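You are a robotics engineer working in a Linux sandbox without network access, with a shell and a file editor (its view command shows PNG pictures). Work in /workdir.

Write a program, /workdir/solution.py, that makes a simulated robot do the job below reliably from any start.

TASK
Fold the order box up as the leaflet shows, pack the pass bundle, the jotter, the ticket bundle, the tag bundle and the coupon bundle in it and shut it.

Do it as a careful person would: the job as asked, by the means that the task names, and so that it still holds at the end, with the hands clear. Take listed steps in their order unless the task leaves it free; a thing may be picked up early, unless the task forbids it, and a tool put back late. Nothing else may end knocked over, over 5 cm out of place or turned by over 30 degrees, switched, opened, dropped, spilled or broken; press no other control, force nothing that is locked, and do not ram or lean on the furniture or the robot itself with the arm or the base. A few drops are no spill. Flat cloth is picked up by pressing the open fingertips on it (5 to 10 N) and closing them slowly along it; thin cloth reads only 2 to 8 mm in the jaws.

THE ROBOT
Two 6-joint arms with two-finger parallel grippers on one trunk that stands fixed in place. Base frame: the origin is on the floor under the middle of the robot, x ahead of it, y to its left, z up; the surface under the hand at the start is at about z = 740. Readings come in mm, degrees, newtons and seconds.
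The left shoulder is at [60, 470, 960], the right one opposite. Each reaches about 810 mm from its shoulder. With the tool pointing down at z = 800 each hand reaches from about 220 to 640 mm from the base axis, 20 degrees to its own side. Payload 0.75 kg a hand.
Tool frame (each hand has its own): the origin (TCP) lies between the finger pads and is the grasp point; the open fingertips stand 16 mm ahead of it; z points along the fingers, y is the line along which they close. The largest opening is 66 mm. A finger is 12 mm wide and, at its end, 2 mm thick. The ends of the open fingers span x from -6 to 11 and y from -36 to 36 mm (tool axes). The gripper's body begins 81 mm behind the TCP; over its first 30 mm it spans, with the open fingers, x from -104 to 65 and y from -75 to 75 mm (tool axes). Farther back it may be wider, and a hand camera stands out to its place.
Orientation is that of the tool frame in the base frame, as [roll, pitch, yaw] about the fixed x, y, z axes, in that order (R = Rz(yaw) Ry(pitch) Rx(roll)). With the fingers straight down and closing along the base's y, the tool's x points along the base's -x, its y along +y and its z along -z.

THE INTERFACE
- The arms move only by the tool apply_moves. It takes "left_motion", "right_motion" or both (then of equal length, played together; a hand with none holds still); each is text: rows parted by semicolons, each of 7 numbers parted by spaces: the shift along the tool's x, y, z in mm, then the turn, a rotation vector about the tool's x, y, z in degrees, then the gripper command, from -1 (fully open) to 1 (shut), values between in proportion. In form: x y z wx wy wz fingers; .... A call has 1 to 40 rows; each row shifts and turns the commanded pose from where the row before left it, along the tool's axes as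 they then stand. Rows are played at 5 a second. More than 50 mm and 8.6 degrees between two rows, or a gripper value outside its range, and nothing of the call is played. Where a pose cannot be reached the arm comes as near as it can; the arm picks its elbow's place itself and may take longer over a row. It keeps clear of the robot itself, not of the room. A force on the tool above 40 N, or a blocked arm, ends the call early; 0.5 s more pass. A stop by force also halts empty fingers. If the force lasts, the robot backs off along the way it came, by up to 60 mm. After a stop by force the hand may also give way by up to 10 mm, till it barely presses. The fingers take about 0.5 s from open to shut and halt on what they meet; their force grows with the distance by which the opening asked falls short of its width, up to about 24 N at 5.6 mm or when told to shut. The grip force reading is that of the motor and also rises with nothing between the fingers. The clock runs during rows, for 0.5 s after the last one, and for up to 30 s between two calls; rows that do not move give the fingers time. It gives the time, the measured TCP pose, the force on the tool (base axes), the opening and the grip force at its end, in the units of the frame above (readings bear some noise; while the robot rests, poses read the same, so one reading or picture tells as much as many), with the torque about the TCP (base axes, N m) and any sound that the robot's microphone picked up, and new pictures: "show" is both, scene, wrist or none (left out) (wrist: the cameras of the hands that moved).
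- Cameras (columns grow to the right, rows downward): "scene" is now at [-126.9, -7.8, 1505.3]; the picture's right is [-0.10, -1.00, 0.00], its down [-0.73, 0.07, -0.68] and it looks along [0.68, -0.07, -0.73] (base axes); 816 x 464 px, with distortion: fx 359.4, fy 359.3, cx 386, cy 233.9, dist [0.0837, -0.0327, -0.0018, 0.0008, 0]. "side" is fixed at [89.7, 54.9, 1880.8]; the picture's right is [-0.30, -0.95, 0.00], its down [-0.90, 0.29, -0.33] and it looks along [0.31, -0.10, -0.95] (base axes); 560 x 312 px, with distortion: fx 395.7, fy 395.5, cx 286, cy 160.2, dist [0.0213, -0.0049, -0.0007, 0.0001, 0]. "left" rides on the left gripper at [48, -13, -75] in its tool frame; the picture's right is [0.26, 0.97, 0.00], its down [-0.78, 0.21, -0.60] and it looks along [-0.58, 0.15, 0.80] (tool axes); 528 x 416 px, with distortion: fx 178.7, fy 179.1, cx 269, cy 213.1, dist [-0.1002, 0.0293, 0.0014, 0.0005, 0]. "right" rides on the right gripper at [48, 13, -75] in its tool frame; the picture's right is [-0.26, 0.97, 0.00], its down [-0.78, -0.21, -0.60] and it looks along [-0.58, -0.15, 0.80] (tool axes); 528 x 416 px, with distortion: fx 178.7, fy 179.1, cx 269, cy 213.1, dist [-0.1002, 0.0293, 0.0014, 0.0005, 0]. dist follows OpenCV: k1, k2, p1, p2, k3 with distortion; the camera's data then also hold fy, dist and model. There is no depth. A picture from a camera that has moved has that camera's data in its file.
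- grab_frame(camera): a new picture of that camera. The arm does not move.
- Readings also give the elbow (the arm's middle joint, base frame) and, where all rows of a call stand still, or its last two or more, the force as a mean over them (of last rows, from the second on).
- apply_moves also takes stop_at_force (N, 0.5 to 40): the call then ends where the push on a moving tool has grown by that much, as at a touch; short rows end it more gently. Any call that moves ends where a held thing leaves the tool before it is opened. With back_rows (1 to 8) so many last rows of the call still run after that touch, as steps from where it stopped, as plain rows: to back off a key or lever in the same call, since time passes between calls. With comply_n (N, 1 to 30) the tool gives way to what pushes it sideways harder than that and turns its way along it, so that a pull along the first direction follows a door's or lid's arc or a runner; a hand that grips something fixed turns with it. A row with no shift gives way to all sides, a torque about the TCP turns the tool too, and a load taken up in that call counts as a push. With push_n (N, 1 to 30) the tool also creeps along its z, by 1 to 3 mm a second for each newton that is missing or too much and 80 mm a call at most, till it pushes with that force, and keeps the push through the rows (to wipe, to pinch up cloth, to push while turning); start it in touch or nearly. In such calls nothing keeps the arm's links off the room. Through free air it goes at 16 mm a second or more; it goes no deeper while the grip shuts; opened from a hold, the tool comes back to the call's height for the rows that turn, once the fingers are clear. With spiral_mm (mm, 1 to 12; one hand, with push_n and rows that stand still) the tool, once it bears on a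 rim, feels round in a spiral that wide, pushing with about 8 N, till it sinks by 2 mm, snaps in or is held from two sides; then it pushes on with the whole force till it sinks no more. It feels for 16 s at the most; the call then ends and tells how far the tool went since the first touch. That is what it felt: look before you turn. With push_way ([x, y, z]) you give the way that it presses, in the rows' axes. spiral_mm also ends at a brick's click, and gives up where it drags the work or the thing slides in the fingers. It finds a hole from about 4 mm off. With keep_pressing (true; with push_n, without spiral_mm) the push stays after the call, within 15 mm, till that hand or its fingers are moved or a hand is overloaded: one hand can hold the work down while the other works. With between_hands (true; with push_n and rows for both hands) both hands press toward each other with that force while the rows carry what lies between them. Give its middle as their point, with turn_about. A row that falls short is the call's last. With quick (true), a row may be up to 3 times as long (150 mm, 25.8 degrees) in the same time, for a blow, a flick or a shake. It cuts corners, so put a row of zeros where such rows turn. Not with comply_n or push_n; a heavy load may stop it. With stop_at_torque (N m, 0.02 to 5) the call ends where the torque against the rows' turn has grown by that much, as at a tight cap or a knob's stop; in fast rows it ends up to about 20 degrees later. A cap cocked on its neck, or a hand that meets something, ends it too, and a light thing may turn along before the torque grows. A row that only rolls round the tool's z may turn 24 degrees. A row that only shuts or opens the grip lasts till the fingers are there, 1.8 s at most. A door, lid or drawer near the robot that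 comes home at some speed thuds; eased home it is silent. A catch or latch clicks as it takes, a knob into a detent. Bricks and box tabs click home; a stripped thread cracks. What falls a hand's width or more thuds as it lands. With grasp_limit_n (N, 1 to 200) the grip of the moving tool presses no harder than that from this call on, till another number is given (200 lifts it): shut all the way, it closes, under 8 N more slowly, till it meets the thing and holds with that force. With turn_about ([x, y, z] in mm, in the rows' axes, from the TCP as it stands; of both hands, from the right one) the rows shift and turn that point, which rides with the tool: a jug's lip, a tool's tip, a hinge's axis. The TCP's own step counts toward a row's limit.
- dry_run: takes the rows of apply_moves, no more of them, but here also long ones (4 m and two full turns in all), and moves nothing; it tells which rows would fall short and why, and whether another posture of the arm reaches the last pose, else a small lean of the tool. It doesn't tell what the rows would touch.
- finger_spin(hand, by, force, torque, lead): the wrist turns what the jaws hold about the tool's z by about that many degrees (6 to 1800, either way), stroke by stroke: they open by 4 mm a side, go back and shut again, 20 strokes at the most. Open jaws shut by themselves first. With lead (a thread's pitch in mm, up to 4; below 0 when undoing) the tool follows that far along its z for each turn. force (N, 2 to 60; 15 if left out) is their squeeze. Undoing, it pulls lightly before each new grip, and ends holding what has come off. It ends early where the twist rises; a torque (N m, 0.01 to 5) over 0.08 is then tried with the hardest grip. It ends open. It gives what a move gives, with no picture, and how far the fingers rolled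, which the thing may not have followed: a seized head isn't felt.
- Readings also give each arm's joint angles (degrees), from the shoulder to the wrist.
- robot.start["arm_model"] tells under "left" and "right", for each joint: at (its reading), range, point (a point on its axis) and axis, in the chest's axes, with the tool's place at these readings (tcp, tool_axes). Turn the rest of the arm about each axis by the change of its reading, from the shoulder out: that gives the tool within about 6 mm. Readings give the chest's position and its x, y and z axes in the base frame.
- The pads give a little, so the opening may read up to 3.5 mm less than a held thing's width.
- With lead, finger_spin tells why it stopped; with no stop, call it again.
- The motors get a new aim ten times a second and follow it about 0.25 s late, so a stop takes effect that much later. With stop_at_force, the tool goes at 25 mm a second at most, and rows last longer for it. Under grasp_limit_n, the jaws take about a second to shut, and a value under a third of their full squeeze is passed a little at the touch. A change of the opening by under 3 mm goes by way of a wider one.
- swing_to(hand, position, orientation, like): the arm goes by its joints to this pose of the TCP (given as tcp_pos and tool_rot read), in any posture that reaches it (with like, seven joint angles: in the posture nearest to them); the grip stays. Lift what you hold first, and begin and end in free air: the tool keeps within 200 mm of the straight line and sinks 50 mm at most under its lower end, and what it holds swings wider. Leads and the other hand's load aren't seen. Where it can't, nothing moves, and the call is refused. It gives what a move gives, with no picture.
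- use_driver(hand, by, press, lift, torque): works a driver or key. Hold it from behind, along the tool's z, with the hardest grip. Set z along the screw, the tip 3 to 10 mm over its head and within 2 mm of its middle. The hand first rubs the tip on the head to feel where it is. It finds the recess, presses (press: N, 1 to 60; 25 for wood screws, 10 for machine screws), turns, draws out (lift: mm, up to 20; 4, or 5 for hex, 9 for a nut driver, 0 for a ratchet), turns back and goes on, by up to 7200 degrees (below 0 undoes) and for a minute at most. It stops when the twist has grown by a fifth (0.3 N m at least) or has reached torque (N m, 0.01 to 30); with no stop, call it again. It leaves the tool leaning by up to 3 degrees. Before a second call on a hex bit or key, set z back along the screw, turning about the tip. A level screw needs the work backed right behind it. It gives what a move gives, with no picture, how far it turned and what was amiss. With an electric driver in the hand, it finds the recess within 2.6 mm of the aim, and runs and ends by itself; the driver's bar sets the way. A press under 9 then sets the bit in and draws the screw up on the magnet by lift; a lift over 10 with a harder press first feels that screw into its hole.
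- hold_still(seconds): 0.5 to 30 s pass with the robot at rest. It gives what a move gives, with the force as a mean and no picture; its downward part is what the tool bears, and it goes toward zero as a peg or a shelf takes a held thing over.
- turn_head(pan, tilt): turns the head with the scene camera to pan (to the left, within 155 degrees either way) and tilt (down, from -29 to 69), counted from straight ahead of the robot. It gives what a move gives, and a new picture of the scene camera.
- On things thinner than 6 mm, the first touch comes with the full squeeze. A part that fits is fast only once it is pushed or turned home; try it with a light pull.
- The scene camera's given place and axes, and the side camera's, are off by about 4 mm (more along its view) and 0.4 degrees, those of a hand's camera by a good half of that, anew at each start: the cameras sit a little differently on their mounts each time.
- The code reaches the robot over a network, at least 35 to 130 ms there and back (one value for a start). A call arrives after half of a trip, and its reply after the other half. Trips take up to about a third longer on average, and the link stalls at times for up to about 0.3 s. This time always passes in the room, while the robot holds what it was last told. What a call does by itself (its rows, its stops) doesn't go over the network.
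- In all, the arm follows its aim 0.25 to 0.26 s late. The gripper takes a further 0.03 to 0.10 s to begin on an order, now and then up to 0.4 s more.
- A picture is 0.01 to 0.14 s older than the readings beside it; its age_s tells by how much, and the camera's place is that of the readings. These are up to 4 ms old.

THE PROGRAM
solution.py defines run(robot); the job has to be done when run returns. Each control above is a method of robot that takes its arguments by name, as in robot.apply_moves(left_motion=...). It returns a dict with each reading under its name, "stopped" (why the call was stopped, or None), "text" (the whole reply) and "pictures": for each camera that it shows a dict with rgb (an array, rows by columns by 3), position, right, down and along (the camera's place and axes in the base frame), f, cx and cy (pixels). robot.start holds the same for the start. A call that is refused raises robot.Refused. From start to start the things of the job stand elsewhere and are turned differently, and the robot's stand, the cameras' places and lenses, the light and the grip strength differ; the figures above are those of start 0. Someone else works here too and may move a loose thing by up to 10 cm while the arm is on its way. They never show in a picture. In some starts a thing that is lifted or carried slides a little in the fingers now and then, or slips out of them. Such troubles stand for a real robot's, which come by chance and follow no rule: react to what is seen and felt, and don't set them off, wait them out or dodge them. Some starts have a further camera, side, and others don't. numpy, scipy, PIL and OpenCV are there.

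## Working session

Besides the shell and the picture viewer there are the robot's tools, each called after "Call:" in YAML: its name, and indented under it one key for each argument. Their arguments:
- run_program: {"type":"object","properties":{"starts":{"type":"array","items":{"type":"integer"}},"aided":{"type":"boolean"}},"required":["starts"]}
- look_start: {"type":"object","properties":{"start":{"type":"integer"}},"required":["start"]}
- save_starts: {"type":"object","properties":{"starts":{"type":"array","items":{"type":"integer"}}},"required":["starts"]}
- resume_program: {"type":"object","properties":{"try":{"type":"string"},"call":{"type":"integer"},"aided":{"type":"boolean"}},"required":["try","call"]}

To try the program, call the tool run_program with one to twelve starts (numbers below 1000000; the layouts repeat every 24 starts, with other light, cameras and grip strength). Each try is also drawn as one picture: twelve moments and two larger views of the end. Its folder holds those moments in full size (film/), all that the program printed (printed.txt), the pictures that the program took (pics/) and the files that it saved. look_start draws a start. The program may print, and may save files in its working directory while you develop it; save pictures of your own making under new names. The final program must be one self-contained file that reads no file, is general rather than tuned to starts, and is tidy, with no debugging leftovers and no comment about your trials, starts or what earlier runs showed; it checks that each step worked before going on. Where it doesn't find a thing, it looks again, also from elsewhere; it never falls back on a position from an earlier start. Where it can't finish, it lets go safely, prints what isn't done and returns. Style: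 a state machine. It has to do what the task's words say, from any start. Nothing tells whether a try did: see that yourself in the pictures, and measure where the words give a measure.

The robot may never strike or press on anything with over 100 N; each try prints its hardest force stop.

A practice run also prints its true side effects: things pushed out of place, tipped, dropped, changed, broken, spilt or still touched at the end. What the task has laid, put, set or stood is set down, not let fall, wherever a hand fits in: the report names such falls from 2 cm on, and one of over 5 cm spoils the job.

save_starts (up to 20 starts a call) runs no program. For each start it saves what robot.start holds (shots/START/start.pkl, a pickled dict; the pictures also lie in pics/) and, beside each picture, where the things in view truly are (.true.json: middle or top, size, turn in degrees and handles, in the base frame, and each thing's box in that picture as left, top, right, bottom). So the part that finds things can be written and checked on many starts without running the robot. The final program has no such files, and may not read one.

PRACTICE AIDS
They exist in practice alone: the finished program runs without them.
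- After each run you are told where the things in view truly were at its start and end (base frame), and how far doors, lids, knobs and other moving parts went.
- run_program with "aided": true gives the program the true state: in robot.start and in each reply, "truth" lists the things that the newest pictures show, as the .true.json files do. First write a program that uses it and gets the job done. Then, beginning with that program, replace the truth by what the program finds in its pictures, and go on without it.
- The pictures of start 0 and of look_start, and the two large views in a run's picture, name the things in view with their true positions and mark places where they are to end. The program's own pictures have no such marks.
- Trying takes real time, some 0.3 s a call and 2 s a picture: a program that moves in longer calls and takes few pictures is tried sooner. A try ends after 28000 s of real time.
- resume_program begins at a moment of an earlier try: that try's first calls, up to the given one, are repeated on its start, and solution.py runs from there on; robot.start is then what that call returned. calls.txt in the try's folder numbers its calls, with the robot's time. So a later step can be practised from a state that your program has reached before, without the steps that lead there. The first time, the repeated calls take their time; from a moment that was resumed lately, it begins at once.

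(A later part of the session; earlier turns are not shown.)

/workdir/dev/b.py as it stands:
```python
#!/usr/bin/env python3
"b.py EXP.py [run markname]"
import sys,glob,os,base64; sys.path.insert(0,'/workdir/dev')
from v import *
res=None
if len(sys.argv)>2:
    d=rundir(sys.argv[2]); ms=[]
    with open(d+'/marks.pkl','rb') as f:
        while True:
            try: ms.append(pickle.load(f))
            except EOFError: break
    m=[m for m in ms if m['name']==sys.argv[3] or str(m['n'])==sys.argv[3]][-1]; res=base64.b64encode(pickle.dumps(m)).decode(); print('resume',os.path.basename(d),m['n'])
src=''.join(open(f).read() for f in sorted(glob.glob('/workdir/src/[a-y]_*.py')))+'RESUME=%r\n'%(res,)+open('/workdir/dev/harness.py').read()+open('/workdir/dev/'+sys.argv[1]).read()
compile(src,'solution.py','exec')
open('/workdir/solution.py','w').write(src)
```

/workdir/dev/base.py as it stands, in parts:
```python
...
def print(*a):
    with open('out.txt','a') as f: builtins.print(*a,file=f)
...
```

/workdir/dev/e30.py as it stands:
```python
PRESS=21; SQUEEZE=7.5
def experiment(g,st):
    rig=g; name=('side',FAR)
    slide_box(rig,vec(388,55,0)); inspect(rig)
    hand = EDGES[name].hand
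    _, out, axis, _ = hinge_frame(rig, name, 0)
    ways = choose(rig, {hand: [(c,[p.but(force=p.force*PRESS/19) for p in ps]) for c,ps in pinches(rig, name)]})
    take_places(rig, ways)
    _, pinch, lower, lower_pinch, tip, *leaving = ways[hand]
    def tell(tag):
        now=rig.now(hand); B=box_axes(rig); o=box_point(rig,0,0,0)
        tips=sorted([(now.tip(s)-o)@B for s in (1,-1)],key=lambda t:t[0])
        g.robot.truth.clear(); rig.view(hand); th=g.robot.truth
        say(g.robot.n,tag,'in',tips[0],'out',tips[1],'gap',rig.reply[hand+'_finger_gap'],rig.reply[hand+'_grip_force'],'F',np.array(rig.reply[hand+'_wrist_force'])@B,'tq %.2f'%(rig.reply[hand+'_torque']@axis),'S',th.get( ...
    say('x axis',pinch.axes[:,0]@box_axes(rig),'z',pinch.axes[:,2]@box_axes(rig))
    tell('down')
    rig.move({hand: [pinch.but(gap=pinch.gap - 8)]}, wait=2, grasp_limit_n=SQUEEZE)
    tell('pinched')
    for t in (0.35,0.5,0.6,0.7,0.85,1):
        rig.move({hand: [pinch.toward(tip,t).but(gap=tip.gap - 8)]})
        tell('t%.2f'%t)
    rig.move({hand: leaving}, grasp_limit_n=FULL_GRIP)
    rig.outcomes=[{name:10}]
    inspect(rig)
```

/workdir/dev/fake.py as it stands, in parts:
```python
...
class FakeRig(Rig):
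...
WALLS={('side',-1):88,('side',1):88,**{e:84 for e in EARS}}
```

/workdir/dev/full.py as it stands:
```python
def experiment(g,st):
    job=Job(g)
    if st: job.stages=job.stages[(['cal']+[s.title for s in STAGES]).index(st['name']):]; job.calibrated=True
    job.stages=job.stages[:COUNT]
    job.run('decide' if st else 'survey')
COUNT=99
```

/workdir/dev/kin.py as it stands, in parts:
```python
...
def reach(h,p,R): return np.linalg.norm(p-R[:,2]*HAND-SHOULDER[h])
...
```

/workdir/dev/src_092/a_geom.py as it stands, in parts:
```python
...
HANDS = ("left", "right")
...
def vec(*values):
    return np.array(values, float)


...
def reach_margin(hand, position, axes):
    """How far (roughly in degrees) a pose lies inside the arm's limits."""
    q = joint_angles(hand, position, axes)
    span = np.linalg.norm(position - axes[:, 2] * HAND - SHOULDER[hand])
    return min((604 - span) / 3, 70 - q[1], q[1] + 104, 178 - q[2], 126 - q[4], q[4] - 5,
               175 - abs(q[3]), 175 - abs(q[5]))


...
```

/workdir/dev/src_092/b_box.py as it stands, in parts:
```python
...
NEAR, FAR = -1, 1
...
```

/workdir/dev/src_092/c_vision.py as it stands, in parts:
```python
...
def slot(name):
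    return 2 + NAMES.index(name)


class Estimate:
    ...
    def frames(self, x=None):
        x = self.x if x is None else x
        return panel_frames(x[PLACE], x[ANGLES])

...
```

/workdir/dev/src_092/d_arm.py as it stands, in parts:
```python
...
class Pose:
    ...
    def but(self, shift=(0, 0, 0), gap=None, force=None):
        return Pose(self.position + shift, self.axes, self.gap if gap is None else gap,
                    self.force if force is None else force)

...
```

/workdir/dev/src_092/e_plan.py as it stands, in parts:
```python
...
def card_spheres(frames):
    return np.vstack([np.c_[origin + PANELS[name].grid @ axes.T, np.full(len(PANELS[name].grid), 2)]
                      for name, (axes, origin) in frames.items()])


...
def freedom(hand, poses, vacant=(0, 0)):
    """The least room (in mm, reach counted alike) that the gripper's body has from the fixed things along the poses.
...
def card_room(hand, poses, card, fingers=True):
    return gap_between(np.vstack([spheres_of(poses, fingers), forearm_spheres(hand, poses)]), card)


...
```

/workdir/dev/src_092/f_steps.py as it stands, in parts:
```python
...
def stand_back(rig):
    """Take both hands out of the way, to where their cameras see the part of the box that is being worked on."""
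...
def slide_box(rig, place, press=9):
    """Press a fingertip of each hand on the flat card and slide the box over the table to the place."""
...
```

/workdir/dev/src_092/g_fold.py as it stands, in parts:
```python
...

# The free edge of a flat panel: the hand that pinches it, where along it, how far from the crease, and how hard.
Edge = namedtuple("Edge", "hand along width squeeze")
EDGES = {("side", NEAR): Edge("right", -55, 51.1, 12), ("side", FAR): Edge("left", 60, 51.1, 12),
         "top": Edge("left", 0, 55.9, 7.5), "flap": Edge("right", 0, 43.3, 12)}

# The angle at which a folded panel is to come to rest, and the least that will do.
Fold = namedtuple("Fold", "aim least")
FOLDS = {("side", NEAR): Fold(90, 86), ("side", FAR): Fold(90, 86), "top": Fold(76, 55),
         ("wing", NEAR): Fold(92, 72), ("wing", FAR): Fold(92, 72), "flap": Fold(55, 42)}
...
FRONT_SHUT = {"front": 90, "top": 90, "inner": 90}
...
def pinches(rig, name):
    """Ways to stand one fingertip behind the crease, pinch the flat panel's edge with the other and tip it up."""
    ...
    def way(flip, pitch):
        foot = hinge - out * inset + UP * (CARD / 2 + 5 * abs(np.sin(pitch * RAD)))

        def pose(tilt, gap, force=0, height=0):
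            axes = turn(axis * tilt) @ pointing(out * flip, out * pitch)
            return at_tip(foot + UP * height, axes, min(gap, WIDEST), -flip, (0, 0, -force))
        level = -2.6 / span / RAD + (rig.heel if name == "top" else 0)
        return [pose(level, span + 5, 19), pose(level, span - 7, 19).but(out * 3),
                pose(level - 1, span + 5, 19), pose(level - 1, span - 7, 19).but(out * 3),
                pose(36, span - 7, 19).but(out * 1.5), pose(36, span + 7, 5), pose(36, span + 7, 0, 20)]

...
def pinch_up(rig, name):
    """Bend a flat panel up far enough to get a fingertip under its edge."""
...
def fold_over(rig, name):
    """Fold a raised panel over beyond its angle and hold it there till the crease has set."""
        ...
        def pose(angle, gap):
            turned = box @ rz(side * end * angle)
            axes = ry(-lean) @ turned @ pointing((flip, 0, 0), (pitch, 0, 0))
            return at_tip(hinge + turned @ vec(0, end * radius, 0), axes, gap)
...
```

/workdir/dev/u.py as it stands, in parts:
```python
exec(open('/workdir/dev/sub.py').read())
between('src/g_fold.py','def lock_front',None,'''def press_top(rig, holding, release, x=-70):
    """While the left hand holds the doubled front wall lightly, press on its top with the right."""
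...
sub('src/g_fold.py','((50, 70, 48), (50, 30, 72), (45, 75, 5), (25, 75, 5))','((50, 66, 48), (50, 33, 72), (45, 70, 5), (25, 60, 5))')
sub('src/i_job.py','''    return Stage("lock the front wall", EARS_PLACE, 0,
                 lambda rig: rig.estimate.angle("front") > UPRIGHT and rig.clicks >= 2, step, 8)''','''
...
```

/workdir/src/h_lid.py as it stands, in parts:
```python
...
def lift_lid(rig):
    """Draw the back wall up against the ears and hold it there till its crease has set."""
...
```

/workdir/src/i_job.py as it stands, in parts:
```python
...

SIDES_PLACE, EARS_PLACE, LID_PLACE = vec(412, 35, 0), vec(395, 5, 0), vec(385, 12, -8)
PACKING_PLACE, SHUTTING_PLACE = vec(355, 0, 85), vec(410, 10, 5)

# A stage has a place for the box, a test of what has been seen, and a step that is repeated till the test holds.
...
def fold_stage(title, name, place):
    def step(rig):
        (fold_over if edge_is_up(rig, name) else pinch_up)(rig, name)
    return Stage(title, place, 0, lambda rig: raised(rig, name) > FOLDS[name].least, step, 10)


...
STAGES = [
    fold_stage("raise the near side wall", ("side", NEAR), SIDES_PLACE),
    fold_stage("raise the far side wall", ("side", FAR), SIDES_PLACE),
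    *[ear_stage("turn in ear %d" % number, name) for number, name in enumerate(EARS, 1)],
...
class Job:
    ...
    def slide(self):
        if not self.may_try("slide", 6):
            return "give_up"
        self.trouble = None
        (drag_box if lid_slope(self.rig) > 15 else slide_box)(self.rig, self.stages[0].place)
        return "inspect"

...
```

Call:
resume_program:
  try: "093_start110"
  call: 124
  aided: true

```text
start 110: the program ran to its end; ended at 226 s after 33 calls; force stops 0; side effects: none; picture: runs/102_start110/film.png
truly, at the start (base frame, mm): order box middle [349.0, 162.0, 741.0], turned -174.0 degrees; pass bundle middle [260.0, 431.0, 748.0], turned 115.0 degrees; order box inside top [349.0, 160.0, 743.0], turned -174.0 degrees; jotter middle [567.0, 387.0, 748.0], turned 113.0 degrees; ticket bundle middle [351.0, -279.0, 748.0], turned 145.0 degrees; tag bundle middle [445.0, -409.0, 748.0], turned 76.0 degrees; coupon bundle middle [625.0, -249.0, 748.0], turned 113.0 degrees; order box front wall middle [336.0, 278.0, 741.0], turned to -0.0 degrees (shut 90.0, open 0.0); order box wall top middle [333.0, 307.0, 741.0], turned to -0.0 degrees (shut 90.0, open 0.0); order box left side middle [471.0, 175.0, 741.0], turned to 0.0 degrees (shut 90.0, open 0.0); order box left front ear middle [458.0, 292.0, 741.0], turned to -0.0 degrees (shut 90.0, open 0.0); order box inner wall middle [330.0, 335.0, 741.0], turned to -0.0 degrees (shut 90.0, open 0.0); order box lid middle [374.0, -66.0, 741.0], turned to 0.0 degrees (shut 90.0, open 0.0); order box right side middle [228.0, 148.0, 741.0], turned to 0.0 degrees (shut 90.0, open 0.0); order box right lid wing middle [263.0, -82.0, 741.0], turned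 to 0.0 degrees (shut 90.0, open 0.0); order box right front ear middle [215.0, 265.0, 741.0], turned to -0.0 degrees (shut 90.0, open 0.0)
truly, at the end (base frame, mm): order box middle [386.0, 49.0, 741.0], turned -179.0 degrees; pass bundle middle [260.0, 431.0, 748.0], turned 115.0 degrees; order box inside top [386.0, 47.0, 743.0], turned -179.0 degrees; jotter middle [567.0, 387.0, 748.0], turned 113.0 degrees; ticket bundle middle [316.0, -436.0, 748.0], turned -172.0 degrees; tag bundle middle [436.0, -437.0, 748.0], turned 6.0 degrees; coupon bundle middle [625.0, -249.0, 748.0], turned 113.0 degrees; order box right front ear middle [275.0, 162.0, 767.0], turned to -25.7 degrees (shut 90.0, open 0.0); order box right back ear middle [279.0, -67.0, 767.0], turned to -25.7 degrees (shut 90.0, open 0.0); order box wall top middle [384.0, 195.0, 742.0], turned to 0.8 degrees (shut 90.0, open 0.0); order box inner wall middle [384.0, 223.0, 742.0], turned to -0.1 degrees (shut 90.0, open 0.0); order box front wall middle [385.0, 166.0, 742.0], turned to 0.1 degrees (shut 90.0, open 0.0); order box back wall middle [388.0, -69.0, 742.0], turned to 0.0 degrees (shut 90.0, open 0.0); order box lid middle [389.0, -181.0, 742.0], turned to -0.0 degrees (shut 90.0, open 0.0); order box right lid wing middle [277.0, -185.0, 742.0], turned to 0.4 degrees (shut 90.0, open 0.0); order box right side middle [289.0, 47.0, 767.0], turned to 89.2 degrees (shut 90.0, open 0.0)
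truly, parts that move: order box front wall turns from 90 (shut) to 0 (open) degrees: -0 at the start, -0.1 to 0.1 on the way, 0.1 at the end; order box wall top turns from 90 (shut) to 0 (open) degrees: -0 at the start, -0 to 0.8 on the way, 0.8 at the end; order box left side turns from 90 (shut) to 0 (open) degrees: 0 at the start, 0 to 14.8 on the way, 0.3 at the end; order box left front ear turns from 90 (shut) to 0 (open) degrees: -0 at the start, -0 to 1.3 on the way, 1 at the end; order box inner wall turns from 90 (shut) to 0 (open) degrees: -0 at the start, -0.1 to -0 on the way, -0.1 at the end; order box lid turns from 90 (shut) to 0 (open) degrees: 0 at the start, 0 to 0 on the way, -0 at the end; order box right side turns from 90 (shut) to 0 (open) degrees: 0 at the start, 0 to 89.6 on the way, 89.2 at the end; order box right lid wing turns from 90 (shut) to 0 (open) degrees: 0 at the start, 0 to 0.4 on the way, 0.4 at the end
```

```bash
cd /workdir && sed -E 's/ +/ /g; s/\[ /[/g' runs/102_start110/out.txt | cut -c1-220
```

```text
 choose 90 163
 confirm 1.00 [0.1 0.1 0. ]
 fit [93.1] [512] (391 54 0.8) Sn91 Enf-25 Enb-24 || (388 48 0) Sn89 Enf-26 Enb-26
 choose {'left': 17}
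 confirm 1.00 [0.4 0.1 0. ]
x axis [-0. 1. -0.1] z [-0. -0.1 -1. ]
138 down in [92. 59.3 3. ] out [153.7 59.6 0.4] gap 61.7 0.1 F [10. -5.6 24.5] tq -0.87 S 0.1 [388.0, 48.0, 742.0]
140 pinched in [91.2 59.8 3.2] out [147.2 60.6 0.6] gap 56.1 7.6 F [3.8 -2.6 15.4] tq -0.26 S 0.1 [387.0, 48.0, 742.0]
142 t0.35 in [90.8 60.1 3.4] out [145.3 61.1 13.5] gap 55.5 5.5 F [7.9 -5.5 18.7] tq -0.71 S 14.8 [387.0, 48.0, 741.0]
144 t0.50 in [90.8 60.2 3.5] out [132.8 60.5 15.6] gap 43.7 0.0 F [1.3 -2.2 21.6] tq -0.55 S 0.1 [387.0, 48.0, 742.0]
146 t0.60 in [90.6 60.1 3.4] out [129.3 60.1 17.5] gap 41.2 0.1 F [2.3 -2.4 21.2] tq -0.46 S 0.1 [387.0, 48.0, 742.0]
148 t0.70 in [90.7 60.2 3.3] out [128.2 60.1 19.7] gap 40.9 0.1 F [0.2 -2. 20.3] tq -0.42 S 0.1 [387.0, 48.0, 742.0]
150 t0.85 in [90.7 60.1 3.7] out [126.1 60.2 23.6] gap 40.6 0.0 F [1.6 -1.4 20.1] tq -0.32 S 0.1 [387.0, 48.0, 742.0]
152 t1.00 in [90.4 60.3 3.8] out [123.3 59.8 27.2] gap 40.3 0.0 F [3.5 -3.6 16. ] tq -0.12 S 0.1 [387.0, 48.0, 741.0]
 fit [93.8] [510] (389 54 1.3) Sn91 Enf-25 Enb-24 || (386 49 1) Sn89 Enf-26 Enb-26
```

```bash
cd /workdir && cat > dev/t31.py <<'EOF'
exec(open('/workdir/dev/fake.py').read())
def show(name,place,angles):
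    g=FakeRig(place,angles); hand=EDGES[name].hand; card=card_spheres(g.estimate.frames()); out=[]
    for (c,ps),(flip,pitch) in zip(pinches(g,name),[(f,p) for f in (1,-1) for p in (0,8,-8,16,-16)]):
        out.append((round(min(freedom(hand,ps),card_room(hand,ps,card,False),20)-c),flip,pitch,[round(reach_margin(hand,p.position,p.axes)) for p in (ps[0],ps[4])],round(freedom(hand,ps))))
    print(name,place,EDGES[name].along,sorted(out)[::-1][:3],[o for o in out if o[2]==0])
show(('side',-1),(412,35,0),{})
show('top',(395,5,0),WALLS); show('flap',(385,12,-8),{**WALLS,**FRONT_SHUT})
for along in (60,30):
  EDGES['side',1]=EDGES['side',1]._replace(along=along)
  for place in ((412,35,0),(388,55,0),(370,55,0),(360,70,0),(385,80,0),(385,60,10),(385,60,-10)):
    show(('side',1),place,{('side',-1):88})
EOF
python3 dev/t31.py
```

```text
('side', -1) (412, 35, 0) -55 [(12, 1, -8, [28, 11], 15), (12, -1, -8, [25, 12], 15), (10, 1, -16, [27, 15], 15)] [(3, 1, 0, [24, 4], 3), (8, -1, 0, [20, 6], 8)]
top (395, 5, 0) 0 [(20, 1, 0, [33, 13], 31), (20, -1, 0, [34, 14], 33), (12, 1, 8, [30, 9], 18)] [(20, 1, 0, [33, 13], 31), (20, -1, 0, [34, 14], 33)]
flap (385, 12, -8) 0 [(20, 1, 0, [22, 34], 41), (20, -1, 0, [23, 34], 44), (17, 1, 8, [13, 36], 21)] [(20, 1, 0, [22, 34], 41), (20, -1, 0, [23, 34], 44)]
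('side', 1) (412, 35, 0) 60 [(5, 1, -16, [8, 9], 10), (-20, -1, -8, [3, 1], -17), (-29, 1, -8, [1, 20], -26)] [(-85, 1, 0, [-8, 21], -85), (-85, -1, 0, [-8, 2], -85)]
('side', 1) (388, 55, 0) 60 [(17, 1, -8, [12, 18], 25), (8, 1, 0, [7, 26], 8), (5, 1, -16, [15, 6], 10)] [(8, 1, 0, [7, 26], 8), (-62, -1, 0, [8, -5], -62)]
('side', 1) (370, 55, 0) 60 [(20, 1, 0, [11, 27], 22), (17, 1, -8, [16, 18], 35), (6, 1, -16, [19, 7], 12)] [(20, 1, 0, [11, 27], 22), (-58, -1, 0, [12, -1], -58)]
('side', 1) (360, 70, 0) 60 [(20, 1, 0, [15, 27], 35), (17, 1, 8, [10, 26], 20), (17, 1, -8, [19, 16], 40)] [(20, 1, 0, [15, 27], 35), (-42, -1, 0, [16, 3], -42)]
('side', 1) (385, 80, 0) 60 [(20, 1, 0, [12, 26], 24), (17, 1, -8, [16, 15], 36), (5, 1, 8, [6, 25], 7)] [(20, 1, 0, [12, 26], 24), (-49, -1, 0, [13, -1], -49)]
('side', 1) (385, 60, 10) 60 [(20, 1, 0, [15, 27], 33), (17, 1, -8, [19, 23], 44), (15, 1, -16, [22, 13], 30)] [(20, 1, 0, [15, 27], 33), (-13, -1, 0, [16, 6], -13)]
('side', 1) (385, 60, -10) 60 [(6, -1, -8, [7, 7], 9), (3, 1, -8, [6, 11], 6), (-24, -1, 0, [2, 5], -24)] [(-39, 1, 0, [0, 22], -39), (-24, -1, 0, [2, 5], -24)]
('side', 1) (412, 35, 0) 30 [(-22, -1, -16, [2, 4], -17), (-35, 1, -16, [1, 12], -30), (-88, 1, -8, [-8, 21], -85)] [(-108, 1, 0, [-10, 17], -108), (-97, -1, 0, [-8, 5], -97)]
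('side', 1) (388, 55, 0) 30 [(14, 1, -16, [11, 9], 19), (6, 1, -8, [7, 21], 8), (-40, -1, 0, [1, -2], -40)] [(-61, 1, 0, [-2, 22], -61), (-40, -1, 0, [1, -2], -40)]
('side', 1) (370, 55, 0) 30 [(17, 1, -8, [11, 21], 22), (14, 1, -16, [15, 10], 20), (2, 1, 0, [5, 24], 2)] [(2, 1, 0, [5, 24], 2), (-59, -1, 0, [6, -4], -59)]
('side', 1) (360, 70, 0) 30 [(20, 1, 0, [11, 27], 20), (17, 1, -8, [15, 19], 34), (11, 1, -16, [18, 8], 16)] [(20, 1, 0, [11, 27], 20), (-64, -1, 0, [12, 0], -64)]
('side', 1) (385, 80, 0) 30 [(17, 1, -8, [12, 18], 24), (8, 1, 0, [7, 25], 8), (6, 1, -16, [15, 7], 12)] [(8, 1, 0, [7, 25], 8), (-61, -1, 0, [8, -5], -61)]
('side', 1) (385, 60, 10) 30 [(17, 1, -8, [15, 27], 33), (15, 1, 0, [9, 23], 15), (15, 1, -16, [18, 16], 38)] [(15, 1, 0, [9, 23], 15), (-39, -1, 0, [10, 2], -39)]
('side', 1) (385, 60, -10) 30 [(-4, 1, -16, [6, 3], 1), (-7, -1, -16, [7, 3], -2), (-27, -1, -8, [2, 9], -25)] [(-85, 1, 0, [-8, 23], -85), (-85, -1, 0, [-8, 7], -85)]
```

```bash
cd /workdir && sed -i 's/^PRESS=21; SQUEEZE=7.5/PRESS=19; SQUEEZE=12/; s/vec(388,55,0)/vec(382,52,7)/' dev/e30.py && python3 dev/b.py e30.py 93:110 "raise the near side wall"
```

```text
resume 093_start110 124
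```

Call:
resume_program:
  try: "093_start110"
  call: 124
  aided: true

```text
start 110: the program ran to its end; ended at 226 s after 33 calls; force stops 0; side effects: none; picture: runs/103_start110/film.png
truly, at the start (base frame, mm): order box middle [349.0, 162.0, 741.0], turned -174.0 degrees; pass bundle middle [260.0, 431.0, 748.0], turned 115.0 degrees; order box inside top [349.0, 160.0, 743.0], turned -174.0 degrees; jotter middle [567.0, 387.0, 748.0], turned 113.0 degrees; ticket bundle middle [351.0, -279.0, 748.0], turned 145.0 degrees; tag bundle middle [445.0, -409.0, 748.0], turned 76.0 degrees; coupon bundle middle [625.0, -249.0, 748.0], turned 113.0 degrees; order box front wall middle [336.0, 278.0, 741.0], turned to -0.0 degrees (shut 90.0, open 0.0); order box wall top middle [333.0, 307.0, 741.0], turned to -0.0 degrees (shut 90.0, open 0.0); order box left side middle [471.0, 175.0, 741.0], turned to 0.0 degrees (shut 90.0, open 0.0); order box left front ear middle [458.0, 292.0, 741.0], turned to -0.0 degrees (shut 90.0, open 0.0); order box inner wall middle [330.0, 335.0, 741.0], turned to -0.0 degrees (shut 90.0, open 0.0); order box lid middle [374.0, -66.0, 741.0], turned to 0.0 degrees (shut 90.0, open 0.0); order box right side middle [228.0, 148.0, 741.0], turned to 0.0 degrees (shut 90.0, open 0.0); order box right lid wing middle [263.0, -82.0, 741.0], turned to 0.0 degrees (shut 90.0, open 0.0); order box right front ear middle [215.0, 265.0, 741.0], turned to -0.0 degrees (shut 90.0, open 0.0)
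truly, at the end (base frame, mm): order box middle [382.0, 47.0, 741.0], turned -175.0 degrees; pass bundle middle [260.0, 431.0, 748.0], turned 115.0 degrees; order box inside top [382.0, 45.0, 743.0], turned -175.0 degrees; jotter middle [567.0, 387.0, 748.0], turned 113.0 degrees; ticket bundle middle [316.0, -436.0, 748.0], turned -172.0 degrees; tag bundle middle [436.0, -437.0, 748.0], turned 6.0 degrees; coupon bundle middle [625.0, -249.0, 748.0], turned 113.0 degrees; order box right back ear middle [283.0, -77.0, 767.0], turned to -25.7 degrees (shut 90.0, open 0.0); order box right front ear middle [262.0, 151.0, 767.0], turned to -25.7 degrees (shut 90.0, open 0.0); order box wall top middle [368.0, 192.0, 742.0], turned to 0.7 degrees (shut 90.0, open 0.0); order box inner wall middle [366.0, 221.0, 742.0], turned to -0.1 degrees (shut 90.0, open 0.0); order box front wall middle [371.0, 164.0, 742.0], turned to 0.2 degrees (shut 90.0, open 0.0); order box back wall middle [392.0, -70.0, 741.0], turned to 0.0 degrees (shut 90.0, open 0.0); order box lid middle [403.0, -182.0, 741.0], turned to -0.0 degrees (shut 90.0, open 0.0); order box right lid wing middle [291.0, -195.0, 742.0], turned to 0.5 degrees (shut 90.0, open 0.0); order box right side middle [285.0, 38.0, 767.0], turned to 89.1 degrees (shut 90.0, open 0.0)
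truly, parts that move: order box front wall turns from 90 (shut) to 0 (open) degrees: -0 at the start, -0.1 to 0.2 on the way, 0.2 at the end; order box wall top turns from 90 (shut) to 0 (open) degrees: -0 at the start, -0 to 0.8 on the way, 0.7 at the end; order box left side turns from 90 (shut) to 0 (open) degrees: 0 at the start, 0 to 25.5 on the way, 5.9 at the end; order box left front ear turns from 90 (shut) to 0 (open) degrees: -0 at the start, -0 to 1.3 on the way, 0.9 at the end; order box inner wall turns from 90 (shut) to 0 (open) degrees: -0 at the start, -0.1 to -0 on the way, -0.1 at the end; order box lid turns from 90 (shut) to 0 (open) degrees: 0 at the start, 0 to 0.1 on the way, -0 at the end; order box right side turns from 90 (shut) to 0 (open) degrees: 0 at the start, 0 to 89.6 on the way, 89.1 at the end; order box right lid wing turns from 90 (shut) to 0 (open) degrees: 0 at the start, 0 to 0.5 on the way, 0.5 at the end
```

```bash
cd /workdir && sed -E 's/ +/ /g; s/\[ /[/g' runs/103_start110/out.txt | cut -c1-220
```

```text
 choose 90 163
 confirm 1.00 [0.1 0. 0. ]
 fit [93.8] [526] (389 52 4.7) Sn91 Enf-25 Enb-24 || (386 47 4) Sn89 Enf-26 Enb-26
 choose {'left': 17}
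 confirm 1.00 [0.2 0.2 0. ]
x axis [-0. 1. -0.1] z [-0. -0.1 -1. ]
138 down in [92.6 60. 3. ] out [154.2 60.5 0.4] gap 61.7 0.0 F [1. -1.3 20.4] tq -0.13 S 0.2 [386.0, 47.0, 741.0]
140 pinched in [92.8 60.4 3.2] out [148.3 60.9 1. ] gap 55.5 10.5 F [8.7 -6.2 14.1] tq -0.33 S 0.6 [386.0, 47.0, 742.0]
142 t0.35 in [91.9 61.1 3.3] out [145.9 61.9 13.6] gap 54.9 11.9 F [6.6 -4.7 16.8] tq -0.69 S 15.2 [386.0, 47.0, 741.0]
144 t0.50 in [91.7 61.2 3.6] out [144. 62. 19.] gap 54.6 10.4 F [7.3 -5.7 17.4] tq -0.57 S 21.6 [386.0, 47.0, 741.0]
146 t0.60 in [93. 61.3 3.6] out [142.9 62.1 22.3] gap 53.3 7.5 F [7.7 -6.3 16.5] tq -0.51 S 25.3 [385.0, 47.0, 741.0]
148 t0.70 in [95.5 62.9 3.2] out [132.3 63. 19.7] gap 40.3 0.2 F [5. -4.2 14.3] tq -0.25 S 5.9 [383.0, 47.0, 742.0]
150 t0.85 in [95.8 63.5 3.2] out [130.6 64. 23. ] gap 40.0 0.2 F [3.9 -3.5 15.8] tq -0.15 S 5.9 [383.0, 47.0, 742.0]
152 t1.00 in [95.7 63.6 3.4] out [128. 64. 26.5] gap 39.7 0.1 F [4.4 -3.3 14.1] tq -0.05 S 5.9 [383.0, 47.0, 742.0]
 fit [96.1] [546] (385 52 5.8) Sn91 Sf7 Enf-25 Enb-24 || (382 47 5) Sn89 Sf6 Enf-26 Enb-26
```

```bash
cd /workdir && sed -i 's/^PRESS=19; SQUEEZE=12/PRESS=21; SQUEEZE=11/; s/vec(382,52,7)/vec(372,55,7)/; s/^    def tell(tag):/    tip=tip.but(force=(0,0,-32))\n    def tell(tag):/' dev/e30.py && python3 dev/b.py e30.py 93:110 "raise the near side wall"; cat > dev/t32.py <<'EOF'
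import glob,re
for f in sorted(glob.glob('/workdir/runs/0[7-9]*/out.txt')):
    L=open(f).read().split('\n'); last=None; out=[]
    for i,l in enumerate(L):
        if l.startswith('  fit'): 
            if last is not None and last[0]=='fold': out.append('%s->%s'%(last[1],(re.findall(r'Sf(-?\d+)',l.split('||')[0]) or [0])[0]))
            last=('fit',(re.findall(r'Sf(-?\d+)',l.split('||')[0]) or [0])[0])
        if l.startswith("  fold ('side', 1)") and last: last=('fold',last[1])
    if out: print(' '.join(out),end=' | ')
EOF
python3 dev/t32.py
```

```text
resume 093_start110 124
11->92 | 16->89 | 4->5 14->89 | 6->86 | 9->88 | 10->88 | 15->91 | 16->95 | 18->89 | 7->88 | 11->88 | 17->89 | 9->87 | 13->88 | 16->88 | 14->89 | 16->89 | 14->95 | 3->5 14->88 | 13->87 | 15->88 | 4->5 14->88 | 4->6 17->88 | 16->89 | 17->89 | 10->87 | 16->91 | 15->90 | 12->90 | 14->88 | 12->88 | 12->91 | 15->94 | 8->86 | 
```

Call:
resume_program:
  try: "093_start110"
  call: 124
  aided: true

```text
start 110: the program ran to its end; ended at 228 s after 33 calls; force stops 0; side effects: none; picture: runs/104_start110/film.png
truly, at the start (base frame, mm): order box middle [349.0, 162.0, 741.0], turned -174.0 degrees; pass bundle middle [260.0, 431.0, 748.0], turned 115.0 degrees; order box inside top [349.0, 160.0, 743.0], turned -174.0 degrees; jotter middle [567.0, 387.0, 748.0], turned 113.0 degrees; ticket bundle middle [351.0, -279.0, 748.0], turned 145.0 degrees; tag bundle middle [445.0, -409.0, 748.0], turned 76.0 degrees; coupon bundle middle [625.0, -249.0, 748.0], turned 113.0 degrees; order box front wall middle [336.0, 278.0, 741.0], turned to -0.0 degrees (shut 90.0, open 0.0); order box wall top middle [333.0, 307.0, 741.0], turned to -0.0 degrees (shut 90.0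, open 0.0); order box left side middle [471.0, 175.0, 741.0], turned to 0.0 degrees (shut 90.0, open 0.0); order box left front ear middle [458.0, 292.0, 741.0], turned to -0.0 degrees (shut 90.0, open 0.0); order box inner wall middle [330.0, 335.0, 741.0], turned to -0.0 degrees (shut 90.0, open 0.0); order box lid middle [374.0, -66.0, 741.0], turned to 0.0 degrees (shut 90.0, open 0.0); order box right side middle [228.0, 148.0, 741.0], turned to 0.0 degrees (shut 90.0, open 0.0); order box right lid wing middle [263.0, -82.0, 741.0], turned to 0.0 degrees (shut 90.0, open 0.0); order box right front ear middle [215.0, 265.0, 741.0], turned to -0.0 degrees (shut 90.0, open 0.0)
truly, at the end (base frame, mm): order box middle [375.0, 50.0, 741.0], turned -174.0 degrees; pass bundle middle [260.0, 431.0, 748.0], turned 115.0 degrees; order box inside top [375.0, 49.0, 743.0], turned -174.0 degrees; jotter middle [567.0, 387.0, 748.0], turned 113.0 degrees; ticket bundle middle [316.0, -436.0, 748.0], turned -172.0 degrees; tag bundle middle [436.0, -437.0, 748.0], turned 6.0 degrees; coupon bundle middle [625.0, -249.0, 748.0], turned 113.0 degrees; order box right back ear middle [278.0, -74.0, 767.0], turned to -25.7 degrees (shut 90.0, open 0.0); order box right front ear middle [255.0, 154.0, 767.0], turned to -25.7 degrees (shut 90.0, open 0.0); order box wall top middle [361.0, 196.0, 742.0], turned to 0.8 degrees (shut 90.0, open 0.0); order box inner wall middle [358.0, 224.0, 742.0], turned to -0.1 degrees (shut 90.0, open 0.0); order box front wall middle [364.0, 167.0, 742.0], turned to 0.1 degrees (shut 90.0, open 0.0); order box back wall middle [387.0, -67.0, 741.0], turned to -0.0 degrees (shut 90.0, open 0.0); order box lid middle [398.0, -178.0,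 741.0], turned to -0.0 degrees (shut 90.0, open 0.0); order box right lid wing middle [287.0, -192.0, 742.0], turned to 0.4 degrees (shut 90.0, open 0.0); order box right side middle [279.0, 41.0, 767.0], turned to 89.1 degrees (shut 90.0, open 0.0)
truly, parts that move: order box front wall turns from 90 (shut) to 0 (open) degrees: -0 at the start, -0.1 to 0.1 on the way, 0.1 at the end; order box wall top turns from 90 (shut) to 0 (open) degrees: -0 at the start, -0 to 0.8 on the way, 0.8 at the end; order box left side turns from 90 (shut) to 0 (open) degrees: 0 at the start, 0 to 30.9 on the way, 12.9 at the end; order box left front ear turns from 90 (shut) to 0 (open) degrees: -0 at the start, -0 to 1.3 on the way, 1 at the end; order box inner wall turns from 90 (shut) to 0 (open) degrees: -0 at the start, -0.1 to -0 on the way, -0.1 at the end; order box lid turns from 90 (shut) to 0 (open) degrees: 0 at the start, 0 to 0.1 on the way, -0 at the end; order box right side turns from 90 (shut) to 0 (open) degrees: 0 at the start, 0 to 89.6 on the way, 89.1 at the end; order box right lid wing turns from 90 (shut) to 0 (open) degrees: 0 at the start, 0 to 0.4 on the way, 0.4 at the end
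```

```bash
cd /workdir && sed -E 's/ +/ /g; s/\[ /[/g' runs/104_start110/out.txt | cut -c1-220
```

```text
 choose 90 160
 confirm 1.00 [0.1 0.1 0. ]
 fit [96.9] [564] (380 54 5.4) Sn91 Enf-25 Enb-24 || (377 49 5) Sn89 Enf-26 Enb-26
 choose {'left': 20}
 confirm 1.00 [0.4 0.2 0. ]
x axis [-0. 1. -0.] z [-0. -0. -1.]
138 down in [91.4 59. 2.4] out [153.7 59. -0.4] gap 62.3 0.6 F [5.5 -4.5 25.6] tq -0.47 S 0.1 [377.0, 49.0, 741.0]
140 pinched in [91. 59.5 2.5] out [147.7 59.7 -0.1] gap 56.7 9.8 F [1.3 -1.6 15.5] tq -0.35 S 0.4 [377.0, 49.0, 741.0]
142 t0.35 in [90.6 60.1 2.7] out [145.7 60.4 13.4] gap 56.1 9.6 F [8. -7.8 21.6] tq -0.80 S 15.7 [376.0, 49.0, 741.0]
144 t0.50 in [90.3 60.1 2.8] out [143.8 60.5 18.8] gap 55.8 9.2 F [8.8 -8.7 23.1] tq -0.70 S 22.1 [376.0, 49.0, 741.0]
146 t0.60 in [90.5 60.2 2.9] out [142.3 60.5 22.1] gap 55.2 9.7 F [8.6 -8.7 24.2] tq -0.71 S 26.4 [376.0, 49.0, 741.0]
148 t0.70 in [90.5 60.4 2.8] out [140.5 60.7 25.5] gap 54.9 9.7 F [7.6 -9.4 23.9] tq -0.65 S 30.9 [376.0, 49.0, 741.0]
150 t0.85 in [92.9 62.4 3.2] out [126.9 62.4 22.6] gap 39.1 0.0 F [4.1 -3.2 23.4] tq -0.15 S 12.9 [376.0, 50.0, 742.0]
152 t1.00 in [92.8 62.5 3.1] out [124.1 62.4 25.3] gap 38.4 0.0 F [2.2 -5.1 26.3] tq -0.25 S 12.9 [376.0, 50.0, 742.0]
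 fit [95.5] [535] (378 55 6.1) Sn91 Sf14 Enf-25 Enb-24 || (375 50 6) Sn89 Sf13 Enf-26 Enb-26
```

```bash
cd /workdir && python3 - <<'EOF'
p='src/g_fold.py'; s=open(p).read()
s=s.replace('''# The free edge of a flat panel: the hand that pinches it, where along it, how far from the crease, and how hard.
Edge = namedtuple("Edge", "hand along width squeeze")
EDGES = {("side", NEAR): Edge("right", -55, 51.1, 12), ("side", FAR): Edge("left", 60, 51.1, 12),
         "top": Edge("left", 0, 55.9, 7.5), "flap": Edge("right", 0, 43.3, 12)}
''','''# The free edge of a flat panel: the hand that pinches it, where along it, how far from the crease,
# how hard, and how hard the inner fingertip then presses down so as not to slide.
Edge = namedtuple("Edge", "hand along width squeeze press")
EDGES = {("side", NEAR): Edge("right", -55, 51.1, 12, 19), ("side", FAR): Edge("left", 60, 51.1, 11, 30),
         "top": Edge("left", 0, 55.9, 7.5, 19), "flap": Edge("right", 0, 43.3, 12, 19)}
''')
s=s.replace("pose(36, span - 7, 19).but(out * 1.5)","pose(36, span - 7, edge.press).but(out * 1.5)")
open(p,'w').write(s)
p='src/i_job.py'; s=open(p).read()
s=s.replace('''SIDES_PLACE, EARS_PLACE, LID_PLACE = vec(412, 35, 0), vec(395, 5, 0), vec(385, 12, -8)
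PACKING_PLACE, SHUTTING_PLACE = vec(355, 0, 85), vec(410, 10, 5)
''','''# Where the box is to lie (x, y, yaw) for each part of the work to be within reach.
NEAR_PLACE, FAR_PLACE, EARS_PLACE = vec(412, 35, 0), vec(371, 55, 7), vec(395, 5, 0)
LID_PLACE, PACKING_PLACE, SHUTTING_PLACE = vec(385, 12, -8), vec(355, 0, 85), vec(410, 10, 5)
''')
s=s.replace('("side", NEAR), SIDES_PLACE','("side", NEAR), NEAR_PLACE').replace('("side", FAR), SIDES_PLACE','("side", FAR), FAR_PLACE')
s=s.replace("> FOLDS[name].least, step, 10)","> FOLDS[name].least, step, 14)")
open(p,'w').write(s)
EOF
grep -n "SIDES_PLACE" src/*; cat > dev/t33.py <<'EOF'
exec(open('/workdir/dev/fake.py').read())
import itertools
say=lambda *a: print(*a,end=' ') if a[0]=='  choose' else None
for d in itertools.product((-14,14),(-16,16),(-5,5)):
    g=FakeRig(FAR_PLACE+d,{('side',-1):88,('ear',-1,1):-25,('ear',-1,-1):-25})
    g.reply.update({h+'_torque':np.zeros(3) for h in HANDS})
    print(d,end=' ')
    try:
        pinch_up(g,('side',1)); g.estimate.x[slot(('side',1))]=12; fold_over(g,('side',1)); g.estimate.x[slot(('side',1))]=90; stand_back(g); slide_box(g,EARS_PLACE)
    except Trouble as t: print('TROUBLE',t,end=' ')
    print('worst %.0f near %.0f'%(g.worst,g.near))
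for d in itertools.product((-14,14),(-16,16),(-5,5)):
  for A in ({'flap':15},{'back':5,'lid':8,'flap':15},{'back':24,'lid':14,'flap':5}):
    g=FakeRig(LID_PLACE+d,{**WALLS,**FRONT_SHUT,**A})
    if A=={'flap':15}: print(d,end=' ')
    try: lift_lid(g); stand_back(g)
    except Trouble as t: print('TROUBLE',t,end=' ')
    print('worst %.0f near %.0f |'%(g.worst,g.near),end=' ')
  print()
EOF
python3 dev/t33.py
```

```text
(-14, -16, -5)   choose {'left': 20}   choose 88 50   choose 90 140 worst 9 near 31
(-14, -16, 5)   choose {'left': 20}   choose 88 54   choose 90 134 worst 16 near 34
(-14, 16, -5)   choose {'left': 20}   choose 88 49   choose 90 109 worst 15 near 49
(-14, 16, 5)   choose {'left': 20}   choose 88 53   choose 90 102 worst 20 near 36
(14, -16, -5)   choose {'left': 17}   choose 88 51   choose 90 140 worst 6 near 38
(14, -16, 5)   choose {'left': 20}   choose 88 55   choose 90 139 worst 9 near 35
(14, 16, -5)   choose {'left': 20}   choose 88 50   choose 90 108 worst 8 near 35
(14, 16, 5)   choose {'left': 20}   choose 88 54   choose 90 108 worst 16 near 37
(-14, -16, -5)   choose 86 116 worst 24 near 116 |   choose 86 116 worst 24 near 116 |   choose 86 116 worst 24 near 116 | 
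(-14, -16, 5)   choose 87 117 worst 21 near 117 |   choose 87 117 worst 21 near 117 |   choose 87 117 worst 21 near 117 | 
(-14, 16, -5)   choose 86 116 worst 16 near 116 |   choose 86 116 worst 16 near 116 |   choose 86 116 worst 16 near 116 | 
(-14, 16, 5)   choose 87 117 worst 14 near 117 |   choose 87 117 worst 14 near 117 |   choose 87 117 worst 14 near 117 | 
(14, -16, -5)   choose 86 116 worst 19 near 116 |   choose 86 116 worst 19 near 116 |   choose 86 116 worst 19 near 116 | 
(14, -16, 5)   choose 87 117 worst 16 near 117 |   choose 87 117 worst 16 near 117 |   choose 87 117 worst 16 near 117 | 
(14, 16, -5)   choose 85 116 worst 11 near 116 |   choose 85 116 worst 11 near 116 |   choose 85 116 worst 11 near 116 | 
(14, 16, 5)   choose 84 119 worst 14 near 119 |   choose 84 119 worst 14 near 119 |   choose 84 119 worst 14 near 119 | 
```

```bash
cd /workdir && python3 dev/b.py full.py
```

```text
(no output)
```

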